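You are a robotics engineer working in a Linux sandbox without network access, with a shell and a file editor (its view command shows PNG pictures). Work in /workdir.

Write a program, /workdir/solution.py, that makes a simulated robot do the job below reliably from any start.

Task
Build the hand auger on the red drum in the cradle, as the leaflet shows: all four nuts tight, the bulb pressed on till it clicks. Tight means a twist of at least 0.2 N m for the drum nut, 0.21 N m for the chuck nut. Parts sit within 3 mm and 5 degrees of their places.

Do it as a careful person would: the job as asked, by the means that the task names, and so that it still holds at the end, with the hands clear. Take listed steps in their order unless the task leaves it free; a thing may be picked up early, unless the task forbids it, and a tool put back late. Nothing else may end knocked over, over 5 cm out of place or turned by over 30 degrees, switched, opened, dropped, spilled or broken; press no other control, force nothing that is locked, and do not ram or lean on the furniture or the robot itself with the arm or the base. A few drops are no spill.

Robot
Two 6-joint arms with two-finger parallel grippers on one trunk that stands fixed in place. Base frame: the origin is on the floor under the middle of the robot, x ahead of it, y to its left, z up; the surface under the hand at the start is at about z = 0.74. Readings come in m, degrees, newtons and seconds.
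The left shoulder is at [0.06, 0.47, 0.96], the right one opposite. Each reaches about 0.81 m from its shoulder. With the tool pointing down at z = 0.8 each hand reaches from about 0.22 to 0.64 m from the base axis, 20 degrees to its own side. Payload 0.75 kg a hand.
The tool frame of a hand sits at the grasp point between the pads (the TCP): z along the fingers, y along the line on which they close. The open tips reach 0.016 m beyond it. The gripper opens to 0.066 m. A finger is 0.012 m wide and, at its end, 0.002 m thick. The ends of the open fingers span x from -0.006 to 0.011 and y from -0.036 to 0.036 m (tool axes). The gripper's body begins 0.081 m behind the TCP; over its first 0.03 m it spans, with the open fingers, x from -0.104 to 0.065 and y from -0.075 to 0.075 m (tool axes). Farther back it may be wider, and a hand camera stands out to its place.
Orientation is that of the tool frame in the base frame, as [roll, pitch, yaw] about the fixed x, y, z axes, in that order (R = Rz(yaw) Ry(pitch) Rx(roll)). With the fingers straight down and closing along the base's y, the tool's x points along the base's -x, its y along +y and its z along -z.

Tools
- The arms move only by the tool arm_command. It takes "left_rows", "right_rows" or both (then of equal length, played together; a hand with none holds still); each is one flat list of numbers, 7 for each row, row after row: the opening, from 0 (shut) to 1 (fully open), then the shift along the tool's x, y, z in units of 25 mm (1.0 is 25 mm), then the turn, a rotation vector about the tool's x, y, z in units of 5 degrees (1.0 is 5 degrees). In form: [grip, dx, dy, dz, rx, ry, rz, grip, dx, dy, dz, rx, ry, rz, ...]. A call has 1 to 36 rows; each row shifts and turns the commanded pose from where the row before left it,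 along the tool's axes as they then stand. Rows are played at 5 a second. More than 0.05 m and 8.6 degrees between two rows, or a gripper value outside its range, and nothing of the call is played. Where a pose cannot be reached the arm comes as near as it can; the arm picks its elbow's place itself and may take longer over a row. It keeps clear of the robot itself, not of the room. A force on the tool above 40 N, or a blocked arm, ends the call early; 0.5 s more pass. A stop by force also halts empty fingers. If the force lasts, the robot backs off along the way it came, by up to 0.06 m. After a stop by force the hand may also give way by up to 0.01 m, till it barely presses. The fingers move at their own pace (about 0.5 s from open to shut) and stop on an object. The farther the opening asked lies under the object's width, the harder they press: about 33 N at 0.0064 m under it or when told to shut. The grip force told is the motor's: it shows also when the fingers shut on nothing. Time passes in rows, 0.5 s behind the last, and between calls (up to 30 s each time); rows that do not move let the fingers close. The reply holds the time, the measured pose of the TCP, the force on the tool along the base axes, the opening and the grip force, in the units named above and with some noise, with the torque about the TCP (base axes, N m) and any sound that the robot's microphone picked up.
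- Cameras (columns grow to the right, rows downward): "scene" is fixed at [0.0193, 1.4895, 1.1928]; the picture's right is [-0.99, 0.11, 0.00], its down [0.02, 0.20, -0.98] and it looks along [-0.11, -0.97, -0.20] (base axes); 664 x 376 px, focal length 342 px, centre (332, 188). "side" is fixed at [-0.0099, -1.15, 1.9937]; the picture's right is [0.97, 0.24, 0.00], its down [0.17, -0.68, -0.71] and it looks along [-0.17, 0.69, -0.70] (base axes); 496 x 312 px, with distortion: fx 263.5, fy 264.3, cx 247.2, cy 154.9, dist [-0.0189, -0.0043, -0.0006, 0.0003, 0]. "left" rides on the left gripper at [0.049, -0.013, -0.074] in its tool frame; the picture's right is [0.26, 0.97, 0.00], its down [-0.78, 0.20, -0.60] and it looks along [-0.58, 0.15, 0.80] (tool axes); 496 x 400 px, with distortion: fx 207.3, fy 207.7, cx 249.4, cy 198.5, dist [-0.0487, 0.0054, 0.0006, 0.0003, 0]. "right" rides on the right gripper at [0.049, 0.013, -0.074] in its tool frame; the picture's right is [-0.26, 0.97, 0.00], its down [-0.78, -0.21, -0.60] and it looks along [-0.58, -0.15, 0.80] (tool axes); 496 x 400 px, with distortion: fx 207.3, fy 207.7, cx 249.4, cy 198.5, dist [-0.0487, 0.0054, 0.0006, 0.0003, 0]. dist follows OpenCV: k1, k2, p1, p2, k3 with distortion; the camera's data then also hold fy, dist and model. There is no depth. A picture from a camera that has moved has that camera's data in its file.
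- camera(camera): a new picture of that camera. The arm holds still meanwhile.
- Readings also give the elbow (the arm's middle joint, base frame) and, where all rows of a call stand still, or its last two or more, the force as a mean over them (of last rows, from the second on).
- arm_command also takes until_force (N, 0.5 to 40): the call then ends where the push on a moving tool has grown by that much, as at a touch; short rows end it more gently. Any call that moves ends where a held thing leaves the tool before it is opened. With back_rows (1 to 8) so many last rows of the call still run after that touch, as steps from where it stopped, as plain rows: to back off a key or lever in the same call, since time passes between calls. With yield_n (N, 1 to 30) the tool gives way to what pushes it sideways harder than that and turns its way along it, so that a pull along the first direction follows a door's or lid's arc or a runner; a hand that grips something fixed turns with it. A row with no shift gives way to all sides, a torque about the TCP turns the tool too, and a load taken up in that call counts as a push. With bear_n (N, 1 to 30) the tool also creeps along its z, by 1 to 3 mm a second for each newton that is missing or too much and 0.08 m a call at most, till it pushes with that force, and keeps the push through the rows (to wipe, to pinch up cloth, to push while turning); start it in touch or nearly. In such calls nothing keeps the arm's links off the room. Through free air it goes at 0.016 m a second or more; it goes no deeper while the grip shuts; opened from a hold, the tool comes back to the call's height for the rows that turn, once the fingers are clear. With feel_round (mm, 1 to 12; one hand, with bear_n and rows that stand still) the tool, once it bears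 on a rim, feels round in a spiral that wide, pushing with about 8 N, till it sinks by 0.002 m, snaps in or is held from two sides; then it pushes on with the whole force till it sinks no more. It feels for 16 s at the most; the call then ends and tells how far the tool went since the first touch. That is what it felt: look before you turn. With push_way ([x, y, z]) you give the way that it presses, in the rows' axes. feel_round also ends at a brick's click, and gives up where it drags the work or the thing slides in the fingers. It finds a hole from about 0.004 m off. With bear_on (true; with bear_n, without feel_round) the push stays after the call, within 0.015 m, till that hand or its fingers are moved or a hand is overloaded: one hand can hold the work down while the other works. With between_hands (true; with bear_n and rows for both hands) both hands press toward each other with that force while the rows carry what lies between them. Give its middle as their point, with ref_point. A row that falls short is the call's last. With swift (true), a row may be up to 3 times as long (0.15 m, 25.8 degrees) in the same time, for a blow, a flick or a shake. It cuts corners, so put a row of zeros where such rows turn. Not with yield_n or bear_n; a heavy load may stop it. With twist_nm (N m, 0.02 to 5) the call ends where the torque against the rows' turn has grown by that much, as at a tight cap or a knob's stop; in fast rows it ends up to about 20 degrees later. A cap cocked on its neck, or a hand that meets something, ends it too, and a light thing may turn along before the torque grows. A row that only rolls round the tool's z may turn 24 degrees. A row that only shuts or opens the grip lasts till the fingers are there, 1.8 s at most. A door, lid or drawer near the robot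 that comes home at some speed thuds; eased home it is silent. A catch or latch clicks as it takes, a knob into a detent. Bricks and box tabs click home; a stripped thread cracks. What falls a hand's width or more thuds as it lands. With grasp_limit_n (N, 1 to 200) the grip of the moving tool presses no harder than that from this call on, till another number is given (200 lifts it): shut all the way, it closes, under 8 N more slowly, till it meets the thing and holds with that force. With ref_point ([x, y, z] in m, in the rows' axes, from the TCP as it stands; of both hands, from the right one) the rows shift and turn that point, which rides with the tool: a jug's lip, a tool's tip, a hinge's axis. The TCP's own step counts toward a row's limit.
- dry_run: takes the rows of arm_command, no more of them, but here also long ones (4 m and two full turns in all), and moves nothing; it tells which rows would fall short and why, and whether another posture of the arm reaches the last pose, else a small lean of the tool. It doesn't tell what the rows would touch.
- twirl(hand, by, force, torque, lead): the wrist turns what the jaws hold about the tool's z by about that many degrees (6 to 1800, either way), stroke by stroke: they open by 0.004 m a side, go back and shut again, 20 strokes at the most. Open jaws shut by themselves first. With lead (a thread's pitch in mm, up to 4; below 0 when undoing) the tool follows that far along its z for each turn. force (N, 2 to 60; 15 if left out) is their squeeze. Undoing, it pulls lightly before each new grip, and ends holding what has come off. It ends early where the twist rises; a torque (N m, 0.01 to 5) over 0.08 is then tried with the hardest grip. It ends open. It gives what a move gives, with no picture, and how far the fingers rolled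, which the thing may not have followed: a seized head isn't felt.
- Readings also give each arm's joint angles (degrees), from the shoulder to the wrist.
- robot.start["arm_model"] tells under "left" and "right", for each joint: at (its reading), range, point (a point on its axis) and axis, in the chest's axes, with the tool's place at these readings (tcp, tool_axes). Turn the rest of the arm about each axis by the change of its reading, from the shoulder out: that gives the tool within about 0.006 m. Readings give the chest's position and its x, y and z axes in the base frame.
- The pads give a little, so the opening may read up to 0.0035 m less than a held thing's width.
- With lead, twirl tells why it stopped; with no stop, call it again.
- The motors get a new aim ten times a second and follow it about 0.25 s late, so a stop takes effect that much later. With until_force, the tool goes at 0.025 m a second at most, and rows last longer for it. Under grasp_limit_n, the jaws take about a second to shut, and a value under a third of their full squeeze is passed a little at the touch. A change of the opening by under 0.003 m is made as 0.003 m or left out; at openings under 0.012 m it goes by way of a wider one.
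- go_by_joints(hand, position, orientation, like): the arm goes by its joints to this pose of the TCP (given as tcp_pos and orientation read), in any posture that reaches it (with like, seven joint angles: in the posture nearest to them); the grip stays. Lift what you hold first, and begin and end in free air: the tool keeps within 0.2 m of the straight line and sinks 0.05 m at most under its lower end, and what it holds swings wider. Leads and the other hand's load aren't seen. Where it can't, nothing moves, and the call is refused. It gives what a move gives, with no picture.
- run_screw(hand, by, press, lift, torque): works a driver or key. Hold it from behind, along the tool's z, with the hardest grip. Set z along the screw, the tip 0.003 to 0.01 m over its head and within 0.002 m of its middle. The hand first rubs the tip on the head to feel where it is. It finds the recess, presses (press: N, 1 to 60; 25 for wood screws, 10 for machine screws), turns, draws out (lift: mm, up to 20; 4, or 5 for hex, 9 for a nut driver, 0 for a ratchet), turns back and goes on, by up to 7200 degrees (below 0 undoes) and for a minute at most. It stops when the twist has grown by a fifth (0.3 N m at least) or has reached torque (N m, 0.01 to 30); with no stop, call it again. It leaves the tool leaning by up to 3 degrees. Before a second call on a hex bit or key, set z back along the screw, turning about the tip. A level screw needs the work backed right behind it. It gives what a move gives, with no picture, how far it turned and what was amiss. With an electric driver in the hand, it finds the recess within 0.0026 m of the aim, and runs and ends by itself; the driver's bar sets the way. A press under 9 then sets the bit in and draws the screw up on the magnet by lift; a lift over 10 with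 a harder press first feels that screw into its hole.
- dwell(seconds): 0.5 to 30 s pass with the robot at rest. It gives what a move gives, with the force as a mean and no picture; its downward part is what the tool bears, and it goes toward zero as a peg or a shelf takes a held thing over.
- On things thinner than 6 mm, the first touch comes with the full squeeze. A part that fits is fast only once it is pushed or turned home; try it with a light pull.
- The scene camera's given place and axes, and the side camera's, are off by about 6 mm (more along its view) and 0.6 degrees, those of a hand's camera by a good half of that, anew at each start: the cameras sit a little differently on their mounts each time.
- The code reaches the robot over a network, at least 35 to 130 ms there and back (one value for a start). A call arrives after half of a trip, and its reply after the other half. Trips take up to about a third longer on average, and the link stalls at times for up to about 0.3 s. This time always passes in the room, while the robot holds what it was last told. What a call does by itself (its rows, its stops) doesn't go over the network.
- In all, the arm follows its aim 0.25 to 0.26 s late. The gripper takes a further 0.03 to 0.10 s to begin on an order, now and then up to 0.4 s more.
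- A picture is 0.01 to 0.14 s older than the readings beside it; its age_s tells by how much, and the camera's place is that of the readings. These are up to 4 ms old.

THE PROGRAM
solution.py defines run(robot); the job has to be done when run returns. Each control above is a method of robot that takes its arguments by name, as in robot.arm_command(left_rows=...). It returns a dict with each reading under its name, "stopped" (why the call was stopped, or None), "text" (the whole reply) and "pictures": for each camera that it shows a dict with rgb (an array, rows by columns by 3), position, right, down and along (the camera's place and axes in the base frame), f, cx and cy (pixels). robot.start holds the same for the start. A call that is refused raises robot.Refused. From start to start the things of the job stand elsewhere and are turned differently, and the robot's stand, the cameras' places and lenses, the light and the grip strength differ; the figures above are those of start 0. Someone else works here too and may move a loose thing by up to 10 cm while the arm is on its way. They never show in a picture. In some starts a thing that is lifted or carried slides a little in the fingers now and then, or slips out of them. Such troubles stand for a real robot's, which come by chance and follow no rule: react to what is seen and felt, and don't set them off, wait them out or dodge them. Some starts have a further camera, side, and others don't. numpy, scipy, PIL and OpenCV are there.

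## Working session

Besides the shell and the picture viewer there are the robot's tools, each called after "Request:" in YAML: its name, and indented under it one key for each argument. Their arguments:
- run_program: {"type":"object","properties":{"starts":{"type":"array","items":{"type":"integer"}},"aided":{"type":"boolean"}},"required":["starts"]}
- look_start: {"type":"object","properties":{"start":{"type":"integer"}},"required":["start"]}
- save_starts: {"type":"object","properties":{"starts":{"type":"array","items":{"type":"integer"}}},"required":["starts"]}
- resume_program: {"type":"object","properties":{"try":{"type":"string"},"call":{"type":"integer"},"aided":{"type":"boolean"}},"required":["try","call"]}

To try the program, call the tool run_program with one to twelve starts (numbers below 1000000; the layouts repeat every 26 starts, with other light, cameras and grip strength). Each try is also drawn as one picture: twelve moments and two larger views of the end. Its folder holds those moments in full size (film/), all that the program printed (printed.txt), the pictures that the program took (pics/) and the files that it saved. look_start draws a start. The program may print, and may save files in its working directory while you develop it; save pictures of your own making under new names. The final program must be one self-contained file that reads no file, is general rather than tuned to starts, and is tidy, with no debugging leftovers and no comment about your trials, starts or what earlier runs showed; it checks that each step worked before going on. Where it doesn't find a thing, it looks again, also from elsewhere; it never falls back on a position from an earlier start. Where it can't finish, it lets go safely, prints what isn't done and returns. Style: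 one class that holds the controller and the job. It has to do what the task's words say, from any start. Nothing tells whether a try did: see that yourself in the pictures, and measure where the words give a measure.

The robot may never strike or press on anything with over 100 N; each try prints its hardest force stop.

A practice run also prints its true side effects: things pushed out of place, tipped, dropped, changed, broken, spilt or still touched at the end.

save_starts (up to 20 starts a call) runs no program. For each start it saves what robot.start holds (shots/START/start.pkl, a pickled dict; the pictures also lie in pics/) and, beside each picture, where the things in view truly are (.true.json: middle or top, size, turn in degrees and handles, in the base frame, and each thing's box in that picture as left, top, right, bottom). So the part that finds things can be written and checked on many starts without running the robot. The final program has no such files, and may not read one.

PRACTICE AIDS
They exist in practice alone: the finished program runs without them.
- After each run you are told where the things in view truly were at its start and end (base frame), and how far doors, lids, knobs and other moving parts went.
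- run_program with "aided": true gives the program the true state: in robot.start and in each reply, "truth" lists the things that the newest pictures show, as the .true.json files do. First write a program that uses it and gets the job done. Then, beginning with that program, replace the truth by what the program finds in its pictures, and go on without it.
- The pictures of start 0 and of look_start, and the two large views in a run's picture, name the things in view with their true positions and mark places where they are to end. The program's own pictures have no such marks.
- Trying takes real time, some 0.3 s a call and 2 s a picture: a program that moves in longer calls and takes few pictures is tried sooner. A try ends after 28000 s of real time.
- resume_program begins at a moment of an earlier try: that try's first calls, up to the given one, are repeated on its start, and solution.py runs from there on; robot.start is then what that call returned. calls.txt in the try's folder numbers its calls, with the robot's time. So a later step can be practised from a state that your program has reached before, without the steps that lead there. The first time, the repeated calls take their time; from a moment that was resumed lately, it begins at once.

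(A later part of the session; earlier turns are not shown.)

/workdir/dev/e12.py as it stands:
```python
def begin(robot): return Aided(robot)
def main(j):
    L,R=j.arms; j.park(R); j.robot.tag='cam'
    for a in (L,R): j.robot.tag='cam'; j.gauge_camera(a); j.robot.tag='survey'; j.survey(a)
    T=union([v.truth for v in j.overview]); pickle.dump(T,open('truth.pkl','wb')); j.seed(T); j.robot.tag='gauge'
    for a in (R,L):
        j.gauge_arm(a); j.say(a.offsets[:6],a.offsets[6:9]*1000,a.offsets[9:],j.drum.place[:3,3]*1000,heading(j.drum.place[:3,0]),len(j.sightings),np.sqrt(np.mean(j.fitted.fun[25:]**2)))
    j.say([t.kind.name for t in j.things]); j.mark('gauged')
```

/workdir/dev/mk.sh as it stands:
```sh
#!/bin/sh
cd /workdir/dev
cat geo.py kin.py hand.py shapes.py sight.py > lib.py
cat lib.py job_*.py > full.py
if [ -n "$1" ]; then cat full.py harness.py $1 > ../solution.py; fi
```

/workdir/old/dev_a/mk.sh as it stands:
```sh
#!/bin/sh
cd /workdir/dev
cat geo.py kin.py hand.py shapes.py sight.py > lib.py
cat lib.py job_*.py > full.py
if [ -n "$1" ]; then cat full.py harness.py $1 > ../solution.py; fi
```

Request:
run_program:
  starts: [0,1,2,3,4,5,6,7,8]
  aided: true

```text
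start 0: the program ran to its end; ended at 123 s after 76 calls; force stops 0; side effects: none; picture: runs/043_start0/film.png
truly, at the start (base frame, m): cable coil middle [0.625, 0.358, 0.838], turned -96.0 degrees; drum cover middle [0.421, 0.311, 0.804], turned -60.0 degrees; thrust ring middle [0.614, 0.204, 0.744], turned 58.0 degrees; pistol grip middle [0.591, -0.093, 0.763], turned 2.0 degrees; cable collet middle [0.393, 0.027, 0.747], turned 149.0 degrees; drum nut middle [0.321, -0.046, 0.747], turned -125.0 degrees; drum nut middle [0.661, -0.163, 0.747], turned 102.0 degrees; drum nut middle [0.53, -0.211, 0.747], turned -40.0 degrees; chuck nut middle [0.319, -0.193, 0.758], turned 10.0 degrees; auger bulb middle [0.412, -0.236, 0.763], turned 11.0 degrees; auger parts board middle [0.4, -0.115, 0.749], turned -90.0 degrees; auger drum middle [0.538, 0.1, 0.787], turned -90.0 degrees; thick washer middle [0.407, -0.319, 0.758], turned -90.0 degrees; thick washer middle [0.407, -0.373, 0.758], turned -90.0 degrees; sleeve board middle [0.435, -0.4, 0.751], turned -90.0 degrees; thumb nut middle [0.407, -0.427, 0.756], turned -90.0 degrees
truly, at the end (base frame, m): cable coil middle [0.625, 0.358, 0.838], turned -96.0 degrees; drum cover middle [0.421, 0.311, 0.804], turned -60.0 degrees; thrust ring middle [0.614, 0.204, 0.744], turned 58.0 degrees; pistol grip middle [0.591, -0.093, 0.763], turned 2.0 degrees; drum nut middle [0.53, -0.211, 0.747], turned -40.0 degrees; chuck nut middle [0.319, -0.193, 0.758], turned 10.0 degrees; auger bulb middle [0.412, -0.236, 0.763], turned 11.0 degrees; auger drum middle [0.538, 0.1, 0.787], turned -90.0 degrees; thumb nut middle [0.407, -0.481, 0.756], turned -90.0 degrees; thumb nut middle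 [0.407, -0.427, 0.756], turned -90.0 degrees; auger parts board middle [0.4, -0.115, 0.749], turned -90.0 degrees; thick washer middle [0.407, -0.373, 0.758], turned -90.0 degrees; long sleeve middle [0.467, -0.481, 0.766], turned -90.0 degrees; long sleeve middle [0.467, -0.427, 0.766], turned -90.0 degrees; sleeve board middle [0.435, -0.4, 0.751], turned -90.0 degrees; thick washer middle [0.407, -0.319, 0.758], turned -90.0 degrees

start 1: the program ran to its end; ended at 110 s after 68 calls; force stops 0; side effects: none; picture: runs/043_start1/film.png
truly, at the start (base frame, m): cable coil middle [0.616, 0.353, 0.838], turned 90.0 degrees; drum cover middle [0.421, 0.361, 0.804], turned -60.0 degrees; thrust ring middle [0.462, -0.199, 0.744], turned 82.0 degrees; pistol grip middle [0.592, -0.063, 0.763], turned 100.0 degrees; cable collet middle [0.543, -0.157, 0.747], turned -8.0 degrees; drum nut middle [0.648, 0.072, 0.747], turned -8.0 degrees; drum nut middle [0.391, -0.172, 0.747], turned 112.0 degrees; drum nut middle [0.336, -0.197, 0.747], turned 145.0 degrees; chuck nut middle [0.406, 0.197, 0.758], turned -29.0 degrees; auger bulb middle [0.396, 0.095, 0.763], turned -136.0 degrees; auger parts board middle [0.4, -0.065, 0.749], turned -90.0 degrees; auger drum middle [0.538, 0.15, 0.787], turned -90.0 degrees; thick washer middle [0.407, -0.269, 0.758], turned -90.0 degrees; short sleeve middle [0.467, -0.269, 0.762], turned -90.0 degrees; thick washer middle [0.407, -0.323, 0.758], turned -90.0 degrees; short sleeve middle [0.467, -0.323, 0.762], turned -90.0 degrees
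truly, at the end (base frame, m): cable coil middle [0.616, 0.353, 0.838], turned 90.0 degrees; drum cover middle [0.421, 0.361, 0.804], turned -60.0 degrees; thrust ring middle [0.462, -0.199, 0.744], turned 82.0 degrees; pistol grip middle [0.592, -0.063, 0.763], turned 100.0 degrees; cable collet middle [0.543, -0.157, 0.747], turned -8.0 degrees; drum nut middle [0.648, 0.072, 0.747], turned -8.0 degrees; drum nut middle [0.391, -0.172, 0.747], turned 112.0 degrees; drum nut middle [0.336, -0.197, 0.747], turned 145.0 degrees; chuck nut middle [0.406, 0.197, 0.758], turned -29.0 degrees; auger bulb middle [0.396, 0.095, 0.763], turned -136.0 degrees; auger drum middle [0.538, 0.15, 0.787], turned -90.0 degrees; thumb nut middle [0.407, -0.431, 0.756], turned -90.0 degrees; auger parts board middle [0.4, -0.065, 0.749], turned -90.0 degrees; thumb nut middle [0.407, -0.377, 0.756], turned -90.0 degrees; long sleeve middle [0.467, -0.431, 0.766], turned -90.0 degrees; long sleeve middle [0.467, -0.377, 0.766], turned -90.0 degrees

start 2: the program ran to its end; ended at 114 s after 73 calls; force stops 0; side effects: none; picture: runs/043_start2/film.png
truly, at the start (base frame, m): cable coil middle [0.64, 0.359, 0.838], turned 94.0 degrees; drum cover middle [0.421, 0.311, 0.804], turned -60.0 degrees; thrust ring middle [0.393, 0.12, 0.744], turned 162.0 degrees; pistol grip middle [0.537, -0.121, 0.763], turned -138.0 degrees; cable collet middle [0.356, 0.019, 0.747], turned 40.0 degrees; drum nut middle [0.405, 0.004, 0.747], turned 44.0 degrees; drum nut middle [0.402, 0.059, 0.747], turned -34.0 degrees; drum nut middle [0.457, -0.246, 0.747], turned 138.0 degrees; chuck nut middle [0.545, -0.257, 0.758], turned 112.0 degrees; auger bulb middle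 [0.362, -0.251, 0.763], turned -30.0 degrees; auger parts board middle [0.4, -0.115, 0.749], turned -90.0 degrees; auger drum middle [0.537, 0.1, 0.787], turned -90.0 degrees; thick washer middle [0.407, -0.319, 0.758], turned -90.0 degrees; short sleeve middle [0.467, -0.319, 0.762], turned -90.0 degrees; thick washer middle [0.407, -0.373, 0.758], turned -90.0 degrees; short sleeve middle [0.467, -0.373, 0.762], turned -90.0 degrees
truly, at the end (base frame, m): cable coil middle [0.64, 0.359, 0.838], turned 94.0 degrees; drum cover middle [0.421, 0.311, 0.804], turned -60.0 degrees; thrust ring middle [0.393, 0.12, 0.744], turned 162.0 degrees; pistol grip middle [0.537, -0.121, 0.763], turned -138.0 degrees; cable collet middle [0.356, 0.019, 0.747], turned 40.0 degrees; drum nut middle [0.405, 0.004, 0.747], turned 44.0 degrees; drum nut middle [0.402, 0.059, 0.747], turned -34.0 degrees; drum nut middle [0.457, -0.246, 0.747], turned 138.0 degrees; chuck nut middle [0.545, -0.257, 0.758], turned 112.0 degrees; auger bulb middle [0.362, -0.251, 0.763], turned -30.0 degrees; auger drum middle [0.537, 0.1, 0.787], turned -90.0 degrees; thumb nut middle [0.407, -0.481, 0.756], turned -90.0 degrees; thumb nut middle [0.407, -0.427, 0.756], turned -90.0 degrees; thick washer middle [0.407, -0.373, 0.758], turned -90.0 degrees; auger parts board middle [0.4, -0.115, 0.749], turned -90.0 degrees; long sleeve middle [0.467, -0.481, 0.766], turned -90.0 degrees

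start 3: the program ran to its end; ended at 133 s after 77 calls; force stops 0; side effects: none; picture: runs/043_start3/film.png
truly, at the start (base frame, m): cable coil middle [0.584, 0.179, 0.838], turned -95.0 degrees; drum cover middle [0.349, 0.228, 0.804], turned -7.0 degrees; thrust ring middle [0.615, -0.079, 0.744], turned -98.0 degrees; pistol grip middle [0.594, -0.179, 0.763], turned -11.0 degrees; cable collet middle [0.341, -0.049, 0.747], turned -5.0 degrees; drum nut middle [0.337, 0.066, 0.747], turned -15.0 degrees; drum nut middle [0.353, -0.201, 0.757], turned -98.0 degrees; drum nut middle [0.468, -0.32, 0.747], turned 158.0 degrees; chuck nut middle [0.484, -0.237, 0.758], turned 8.0 degrees; auger bulb middle [0.485, -0.15, 0.763], turned 144.0 degrees; auger parts board middle [0.328, -0.242, 0.749], turned -97.0 degrees; auger drum middle [0.488, 0.0, 0.787], turned -90.0 degrees; short sleeve middle [0.417, -0.419, 0.762], turned -90.0 degrees; thick washer middle [0.357, -0.419, 0.758], turned -90.0 degrees; short sleeve middle [0.417, -0.473, 0.762], turned -90.0 degrees; thick washer middle [0.357, -0.473, 0.758], turned -90.0 degrees
truly, at the end (base frame, m): cable coil middle [0.584, 0.179, 0.838], turned -95.0 degrees; drum cover middle [0.349, 0.228, 0.804], turned -7.0 degrees; thrust ring middle [0.615, -0.079, 0.744], turned -98.0 degrees; pistol grip middle [0.594, -0.179, 0.763], turned -11.0 degrees; cable collet middle [0.341, -0.049, 0.747], turned -5.0 degrees; drum nut middle [0.337, 0.066, 0.747], turned -15.0 degrees; drum nut middle [0.353, -0.201, 0.757], turned -98.0 degrees; drum nut middle [0.468, -0.32, 0.747], turned 158.0 degrees; chuck nut middle [0.484, -0.237, 0.758], turned 8.0 degrees; auger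 bulb middle [0.485, -0.15, 0.763], turned 144.0 degrees; auger drum middle [0.488, 0.0, 0.787], turned -90.0 degrees; thick washer middle [0.357, -0.473, 0.758], turned -90.0 degrees; thick washer middle [0.357, -0.419, 0.758], turned -90.0 degrees; thumb nut middle [0.357, -0.527, 0.756], turned -90.0 degrees; short sleeve middle [0.417, -0.473, 0.762], turned -90.0 degrees; long sleeve middle [0.417, -0.527, 0.766], turned -90.0 degrees

start 4: the program ran to its end; ended at 120 s after 73 calls; force stops 0; side effects: none; picture: runs/043_start4/film.png
truly, at the start (base frame, m): cable coil middle [0.582, 0.264, 0.838], turned 87.0 degrees; drum cover middle [0.404, 0.321, 0.804], turned -8.0 degrees; pistol grip middle [0.603, -0.148, 0.763], turned -153.0 degrees; cable collet middle [0.36, 0.114, 0.747], turned -37.0 degrees; drum nut middle [0.396, 0.063, 0.747], turned 136.0 degrees; drum nut middle [0.333, -0.176, 0.749], turned -163.0 degrees; drum nut middle [0.313, -0.113, 0.747], turned 128.0 degrees; chuck nut middle [0.306, -0.043, 0.758], turned 109.0 degrees; auger bulb middle [0.501, -0.148, 0.763], turned -137.0 degrees; auger parts board middle [0.4, -0.115, 0.749], turned -90.0 degrees; auger drum middle [0.538, 0.1, 0.787], turned -90.0 degrees; thick washer middle [0.407, -0.319, 0.758], turned -90.0 degrees; short sleeve middle [0.467, -0.319, 0.762], turned -90.0 degrees; thick washer middle [0.407, -0.373, 0.758], turned -90.0 degrees; short sleeve middle [0.467, -0.373, 0.762], turned -90.0 degrees; sleeve board middle [0.435, -0.4, 0.751], turned -90.0 degrees
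truly, at the end (base frame, m): cable coil middle [0.582, 0.264, 0.838], turned 87.0 degrees; drum cover middle [0.404, 0.321, 0.804], turned -8.0 degrees; pistol grip middle [0.603, -0.148, 0.763], turned -153.0 degrees; drum nut middle [0.333, -0.176, 0.749], turned -163.0 degrees; drum nut middle [0.313, -0.113, 0.747], turned 128.0 degrees; chuck nut middle [0.306, -0.043, 0.758], turned 109.0 degrees; auger bulb middle [0.501, -0.148, 0.763], turned -137.0 degrees; auger drum middle [0.538, 0.1, 0.787], turned -90.0 degrees; thumb nut middle [0.407, -0.481, 0.756], turned -90.0 degrees; thumb nut middle [0.407, -0.427, 0.756], turned -90.0 degrees; auger parts board middle [0.4, -0.115, 0.749], turned -90.0 degrees; thick washer middle [0.407, -0.373, 0.758], turned -90.0 degrees; long sleeve middle [0.467, -0.481, 0.766], turned -90.0 degrees; long sleeve middle [0.467, -0.427, 0.766], turned -90.0 degrees; sleeve board middle [0.435, -0.4, 0.751], turned -90.0 degrees; thick washer middle [0.407, -0.319, 0.758], turned -90.0 degrees

start 5: the program ran to its end; ended at 57 s after 42 calls; force stops 0; side effects: none; picture: runs/043_start5/film.png
truly, at the start (base frame, m): cable coil middle [0.529, 0.358, 0.838], turned 170.0 degrees; drum cover middle [0.33, 0.414, 0.804], turned 60.0 degrees; thrust ring middle [0.499, 0.017, 0.744], turned -148.0 degrees; pistol grip middle [0.571, 0.177, 0.763], turned 104.0 degrees; cable collet middle [0.297, 0.001, 0.747], turned 1.0 degrees; drum nut middle [0.278, 0.218, 0.747], turned 85.0 degrees; drum nut middle [0.312, 0.096, 0.747], turned -128.0 degrees; drum nut middle [0.286, -0.14, 0.747], turned 150.0 degrees; chuck nut middle [0.499, -0.168, 0.758], turned 169.0 degrees; auger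 bulb middle [0.384, 0.022, 0.772], turned 163.0 degrees; auger parts board middle [0.388, -0.06, 0.749], turned -94.0 degrees; auger drum middle [0.437, 0.15, 0.787], turned -90.0 degrees; short sleeve middle [0.367, -0.269, 0.762], turned -90.0 degrees; thick washer middle [0.307, -0.269, 0.758], turned -90.0 degrees; short sleeve middle [0.367, -0.323, 0.762], turned -90.0 degrees; thick washer middle [0.307, -0.323, 0.758], turned -90.0 degrees
truly, at the end (base frame, m): cable coil middle [0.529, 0.358, 0.838], turned 170.0 degrees; drum cover middle [0.33, 0.414, 0.804], turned 60.0 degrees; thrust ring middle [0.499, 0.017, 0.744], turned -148.0 degrees; pistol grip middle [0.571, 0.177, 0.763], turned 104.0 degrees; drum nut middle [0.286, -0.14, 0.747], turned 150.0 degrees; chuck nut middle [0.499, -0.168, 0.758], turned 169.0 degrees; auger bulb middle [0.384, 0.022, 0.772], turned 163.0 degrees; long sleeve middle [0.367, -0.377, 0.766], turned -90.0 degrees; end shield middle [0.51, -0.425, 0.803], turned -90.0 degrees; short sleeve middle [0.367, -0.323, 0.762], turned -90.0 degrees; field stack middle [0.51, -0.335, 0.763], turned -90.0 degrees; long sleeve middle [0.367, -0.431, 0.766], turned -90.0 degrees; short sleeve middle [0.367, -0.269, 0.762], turned -90.0 degrees; thumb nut middle [0.307, -0.377, 0.756], turned -90.0 degrees; sleeve board middle [0.335, -0.35, 0.751], turned -90.0 degrees; thumb nut middle [0.307, -0.431, 0.756], turned -90.0 degrees
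truly, parts that move: light switch rocker turns from -7 (shut) to 7 (open) degrees: 7 at the start, 7 to 7 on the way, 7 at the end
CRASH

start 6: the program ran to its end; ended at 117 s after 68 calls; force stops 0; side effects: none; picture: runs/043_start6/film.png
truly, at the start (base frame, m): cable coil middle [0.581, 0.463, 0.838], turned 112.0 degrees; drum cover middle [0.371, 0.411, 0.804], turned -60.0 degrees; thrust ring middle [0.62, 0.252, 0.744], turned 119.0 degrees; pistol grip middle [0.553, -0.077, 0.763], turned -94.0 degrees; cable collet middle [0.288, 0.107, 0.747], turned -163.0 degrees; drum nut middle [0.303, 0.19, 0.747], turned -123.0 degrees; drum nut middle [0.363, 0.156, 0.747], turned -84.0 degrees; chuck nut middle [0.393, -0.144, 0.758], turned -160.0 degrees; auger bulb middle [0.48, 0.053, 0.763], turned 84.0 degrees; auger parts board middle [0.35, -0.015, 0.749], turned -90.0 degrees; thick washer middle [0.357, -0.219, 0.758], turned -90.0 degrees; short sleeve middle [0.417, -0.219, 0.762], turned -90.0 degrees; auger drum middle [0.488, 0.2, 0.787], turned -90.0 degrees; thick washer middle [0.357, -0.273, 0.758], turned -90.0 degrees; short sleeve middle [0.417, -0.273, 0.762], turned -90.0 degrees; sleeve board middle [0.385, -0.3, 0.751], turned -90.0 degrees
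truly, at the end (base frame, m): cable coil middle [0.581, 0.463, 0.838], turned 112.0 degrees; drum cover middle [0.371, 0.411, 0.804], turned -60.0 degrees; thrust ring middle [0.62, 0.252, 0.744], turned 119.0 degrees; pistol grip middle [0.553, -0.077, 0.763], turned -94.0 degrees; chuck nut middle [0.393, -0.144, 0.758], turned -160.0 degrees; auger bulb middle [0.48, 0.053, 0.763], turned 84.0 degrees; auger drum middle [0.488, 0.2, 0.787], turned -90.0 degrees; thumb nut middle [0.357, -0.381, 0.756], turned -90.0 degrees; long sleeve middle [0.417, -0.381, 0.766], turned -90.0 degrees; auger parts board middle [0.35, -0.015, 0.749], turned -90.0 degrees; thumb nut middle [0.357, -0.327, 0.756], turned -90.0 degrees; long sleeve middle [0.417, -0.327, 0.766], turned -90.0 degrees; cooling fan middle [0.305, -0.65, 0.746], turned -90.0 degrees; thick washer middle [0.357, -0.273, 0.758], turned -90.0 degrees; sleeve board middle [0.385, -0.3, 0.751], turned -90.0 degrees; short sleeve middle [0.417, -0.273, 0.762], turned -90.0 degrees

start 7: the program ran to its end; ended at 123 s after 74 calls; force stops 0; side effects: none; picture: runs/043_start7/film.png
truly, at the start (base frame, m): cable coil middle [0.584, 0.302, 0.838], turned -114.0 degrees; drum cover middle [0.369, 0.315, 0.804], turned -64.0 degrees; thrust ring middle [0.627, 0.087, 0.744], turned -46.0 degrees; pistol grip middle [0.565, -0.082, 0.763], turned 92.0 degrees; cable collet middle [0.361, 0.058, 0.747], turned -170.0 degrees; drum nut middle [0.308, 0.137, 0.747], turned -114.0 degrees; drum nut middle [0.656, -0.111, 0.747], turned -77.0 degrees; drum nut middle [0.465, -0.065, 0.747], turned -10.0 degrees; chuck nut middle [0.312, -0.055, 0.767], turned 33.0 degrees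; auger bulb middle [0.345, 0.005, 0.763], turned 177.0 degrees; auger parts board middle [0.348, -0.129, 0.749], turned -91.0 degrees; thick washer middle [0.357, -0.319, 0.758], turned -90.0 degrees; short sleeve middle [0.417, -0.319, 0.762], turned -90.0 degrees; auger drum middle [0.487, 0.1, 0.787], turned -90.0 degrees; thick washer middle [0.357, -0.373, 0.758], turned -90.0 degrees; short sleeve middle [0.417, -0.373, 0.762], turned -90.0 degrees
truly, at the end (base frame, m): cable coil middle [0.584, 0.302, 0.838], turned -114.0 degrees; drum cover middle [0.369, 0.315, 0.804], turned -64.0 degrees; thrust ring middle [0.627, 0.087, 0.744], turned -46.0 degrees; pistol grip middle [0.565, -0.082, 0.763], turned 92.0 degrees; drum nut middle [0.656, -0.111, 0.747], turned -77.0 degrees; drum nut middle [0.465, -0.065, 0.747], turned -10.0 degrees; chuck nut middle [0.312, -0.055, 0.767], turned 33.0 degrees; auger bulb middle [0.345, 0.005, 0.763], turned 177.0 degrees; auger drum middle [0.487, 0.1, 0.787], turned -90.0 degrees; thumb nut middle [0.357, -0.481, 0.756], turned -90.0 degrees; thumb nut middle [0.357, -0.427, 0.756], turned -90.0 degrees; long sleeve middle [0.417, -0.481, 0.766], turned -90.0 degrees; long sleeve middle [0.417, -0.427, 0.766], turned -90.0 degrees; thick washer middle [0.357, -0.373, 0.758], turned -90.0 degrees; sleeve board middle [0.385, -0.4, 0.751], turned -90.0 degrees; short sleeve middle [0.417, -0.373, 0.762], turned -90.0 degrees

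start 8: the program ran to its end; ended at 121 s after 74 calls; force stops 0; side effects: none; picture: runs/043_start8/film.png
truly, at the start (base frame, m): cable coil middle [0.567, 0.314, 0.838], turned -96.0 degrees; drum cover middle [0.339, 0.32, 0.804], turned -22.0 degrees; thrust ring middle [0.322, 0.149, 0.744], turned -170.0 degrees; pistol grip middle [0.636, 0.067, 0.763], turned -102.0 degrees; cable collet middle [0.438, -0.256, 0.748], turned 177.0 degrees; drum nut middle [0.305, -0.239, 0.747], turned -115.0 degrees; drum nut middle [0.421, -0.199, 0.756], turned 7.0 degrees; drum nut middle [0.347, 0.088, 0.747], turned -116.0 degrees; chuck nut middle [0.56, -0.065, 0.758], turned 44.0 degrees; auger bulb middle [0.642, -0.048, 0.763], turned 151.0 degrees; auger drum middle [0.488, 0.1, 0.787], turned -90.0 degrees; auger parts board middle [0.455, -0.155, 0.749], turned -85.0 degrees; thick washer middle [0.357, -0.319, 0.758], turned -90.0 degrees; thick washer middle [0.357, -0.373, 0.758], turned -90.0 degrees; short sleeve middle [0.417, -0.373, 0.762], turned -90.0 degrees; sleeve board middle [0.385, -0.4, 0.751], turned -90.0 degrees
truly, at the end (base frame, m): cable coil middle [0.567, 0.314, 0.838], turned -96.0 degrees; drum cover middle [0.339, 0.32, 0.804], turned -22.0 degrees; thrust ring middle [0.322, 0.149, 0.744], turned -170.0 degrees; pistol grip middle [0.636, 0.067, 0.763], turned -102.0 degrees; cable collet middle [0.438, -0.256, 0.748], turned 177.0 degrees; drum nut middle [0.305, -0.239, 0.747], turned -115.0 degrees; drum nut middle [0.421, -0.199, 0.756], turned 7.0 degrees; chuck nut middle [0.56, -0.065, 0.758], turned 44.0 degrees; auger bulb middle [0.642, -0.048, 0.763], turned 151.0 degrees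; auger drum middle [0.488, 0.1, 0.787], turned -90.0 degrees; thumb nut middle [0.357, -0.481, 0.756], turned -90.0 degrees; thumb nut middle [0.357, -0.427, 0.756], turned -90.0 degrees; long sleeve middle [0.417, -0.481, 0.766], turned -90.0 degrees; long sleeve middle [0.417, -0.427, 0.766], turned -90.0 degrees; thick washer middle [0.357, -0.373, 0.758], turned -90.0 degrees; sleeve board middle [0.385, -0.4, 0.751], turned -90.0 degrees
```

```bash
cd /workdir; ls runs | tail -10; tail -n 6 runs/04[3-9]*/out.txt runs/05*/out.txt | cut -c1-200
```

```text
042_start0
043_start0
043_start1
043_start2
043_start3
043_start4
043_start5
043_start6
043_start7
043_start8
==> runs/043_start0/out.txt <==
[56 77s 58 4] [ 0.    0.38 -0.14  0.03 -0.75  0.34] [ 0.   -0.    2.44] [-0.06 -0.02  0.  ] [525.71  98.86 802.73] 0.5319310624481366 7 0.6084051443990253
[76 123s 92 9] [-0.49 -0.3  -0.08  2.79  0.11  0.76] [-0.5  -3.55 -4.1 ] [0.1  0.07 0.01] [526.51 102.18 803.13] 0.45188677710948105 16 0.7623228652380758
[76 123s 92 9] ['coil', 'cover', 'ring', 'grip', 'collet', 'nut', 'nut', 'nut', 'chuck', 'bulb', 'drum']
[76 123s 92 9] MARK gauged
[76 123s 92 9] end

==> runs/043_start1/out.txt <==
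[50 69s 52 3] [-0.    0.34  0.04 -1.16  0.87  0.09] [-0.    0.    1.09] [0.27 0.1  0.  ] [524.1  143.85 802.88] -0.1273799390864887 4 0.5818624897566197
[68 110s 82 7] [ 0.91 -0.39  0.16 -2.63  1.76 -1.31] [ 1.13 -1.6  -3.  ] [ 0.26  0.19 -0.01] [519.97 147.7  803.18] 0.09247727510593168 12 0.9912123152124654
[68 110s 82 7] ['coil', 'cover', 'ring', 'grip', 'collet', 'nut', 'nut', 'nut', 'chuck', 'bulb', 'drum']
[68 110s 82 7] MARK gauged
[68 110s 82 7] end

==> runs/043_start2/out.txt <==
[56 75s 57 4] [-0.    0.58 -0.76  2.97  1.57 -0.78] [-0.    0.    2.64] [-0.12 -0.09 -0.01] [512.27 108.13 802.71] 1.2408635415572598 7 0.6864139322226249
[73 114s 88 9] [ 0.41 -0.43 -0.32 -1.88  1.81  0.14] [-0.31  2.14 -4.26] [0.14 0.14 0.  ] [520.04 100.07 803.12] 0.5141558145199471 14 0.8406567298597061
[73 114s 88 9] ['coil', 'cover', 'ring', 'grip', 'collet', 'nut', 'nut', 'nut', 'chuck', 'bulb', 'drum']
[73 114s 88 9] MARK gauged
[73 114s 88 9] end

==> runs/043_start3/out.txt <==
[61 96s 72 5] [ 0.    0.45 -0.06 -2.41 -0.04  0.83] [0.   0.   2.27] [0.17 0.3  0.01] [480.54  -8.61 802.75] -0.574057983342734 9 0.6816155070658638
[77 133s 97 9] [-0.04  0.11 -0.21 -0.07  0.01  2.82] [ 0.49 -2.12 -1.78] [ 0.07 -0.1   0.02] [475.61  -2.48 802.93] -0.04372725547351154 16 1.0276901418679953
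[77 133s 97 9] ['coil', 'cover', 'ring', 'grip', 'collet', 'nut', 'nut', 'nut', 'chuck', 'bulb', 'drum']
[77 133s 97 9] MARK gauged
[77 133s 97 9] end

==> runs/043_start4/out.txt <==
[56 79s 58 4] [ 0.    0.3   0.06 -0.87 -0.08  2.78] [-0.   0.   2.6] [ 0.13 -0.14  0.02] [525.78  95.69 802.72] 0.21109736996308315 7 0.5999847020263822
[73 120s 87 9] [-0.28 -0.34 -0.35 -0.24 -0.88  0.39] [-0.37 -0.93 -5.43] [0.23 0.13 0.  ] [527.2   95.77 803.22] 0.09329940343635855 15 0.7682082203851053
[73 120s 87 9] ['coil', 'cover', 'grip', 'collet', 'nut', 'nut', 'nut', 'chuck', 'bulb', 'drum', 'ring']
[73 120s 87 9] MARK gauged
[73 120s 87 9] end

==> runs/043_start5/out.txt <==
                                                                                   ~~~~~~^^^
  File "solution.py", line 1467, in seed
    elif t['name'] != 'leaflet' and t['foot_top_z'][1] < .95 and t['foot_top_z'][0] > .73: s.junk.append((np.array(t['centre']), t['size'], t['yaw'], t['foot_top_z'][1] - .01 * (t['name'] == 'auger pa
                                    ~^^^^^^^^^^^^^^
KeyError: 'foot_top_z'
[42 56s 40 1] end

==> runs/043_start6/out.txt <==
[50 74s 52 3] [-0.    0.33  0.12 -1.39  0.99  1.39] [-0.    0.    1.68] [0.03 0.09 0.01] [475.46 194.54 802.81] 0.11454116383199665 4 0.5244818635052462
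[68 116s 82 7] [-1.19 -0.4   0.23  4.48  0.16  1.5 ] [-0.84 -4.71 -3.62] [0.11 0.24 0.01] [473.47 201.15 803.17] 0.27959064866063044 12 0.800132806790172
[68 116s 82 7] ['coil', 'cover', 'ring', 'grip', 'collet', 'nut', 'nut', 'nut', 'chuck', 'drum', 'bulb']
[68 116s 82 7] MARK gauged
[68 116s 82 7] end

==> runs/043_start7/out.txt <==
[56 81s 57 5] [ 0.    0.65 -0.52 -2.05  3.36 -0.18] [ 0.   -0.    1.73] [-0.35  0.47 -0.  ] [469.5   93.9  802.81] -0.024954666658586495 7 1.301300727271388
[74 123s 89 10] [-0.81 -0.41 -0.16  1.37  1.56  4.93] [-0.56 -1.87 -4.39] [0.13 0.26 0.03] [468.    97.29 803.23] 0.17650821548283616 15 1.120537992489212
[74 123s 89 10] ['coil', 'cover', 'ring', 'grip', 'collet', 'nut', 'nut', 'nut', 'chuck', 'bulb', 'drum']
[74 123s 89 10] MARK gauged
[74 123s 89 10] end

==> runs/043_start8/out.txt <==
[56 80s 57 4] [ 0.    0.36 -1.07  3.46  0.47  1.12] [ 0.   -0.    1.78] [-0.34 -0.12  0.01] [466.21 109.   802.8 ] 0.9646444325676741 7 0.8307537547017618
[74 121s 84 8] [ 0.3  -0.23 -0.09 -1.56 -0.3  -0.44] [-0.5   2.11 -2.2 ] [ 0.18  0.23 -0.  ] [475.14 100.88 803.02] 0.14032340719624595 14 0.9963610652770221
[74 121s 84 8] ['coil', 'cover', 'ring', 'grip', 'collet', 'nut', 'nut', 'nut', 'chuck', 'bulb', 'drum']
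[74 121s 84 8] MARK gauged
[74 121s 84 8] endtail: cannot open 'runs/05*/out.txt' for reading: No such file or directory
```

```bash
cd /workdir; sed -i "s/elif t\['name'\] != 'leaflet' and t\['foot_top_z'\]\[1\]/elif t['name'] != 'leaflet' and 'foot_top_z' in t and t['foot_top_z'][1]/" dev/harness.py; dev/mk.sh e12.py
```

```text
(no output)
```

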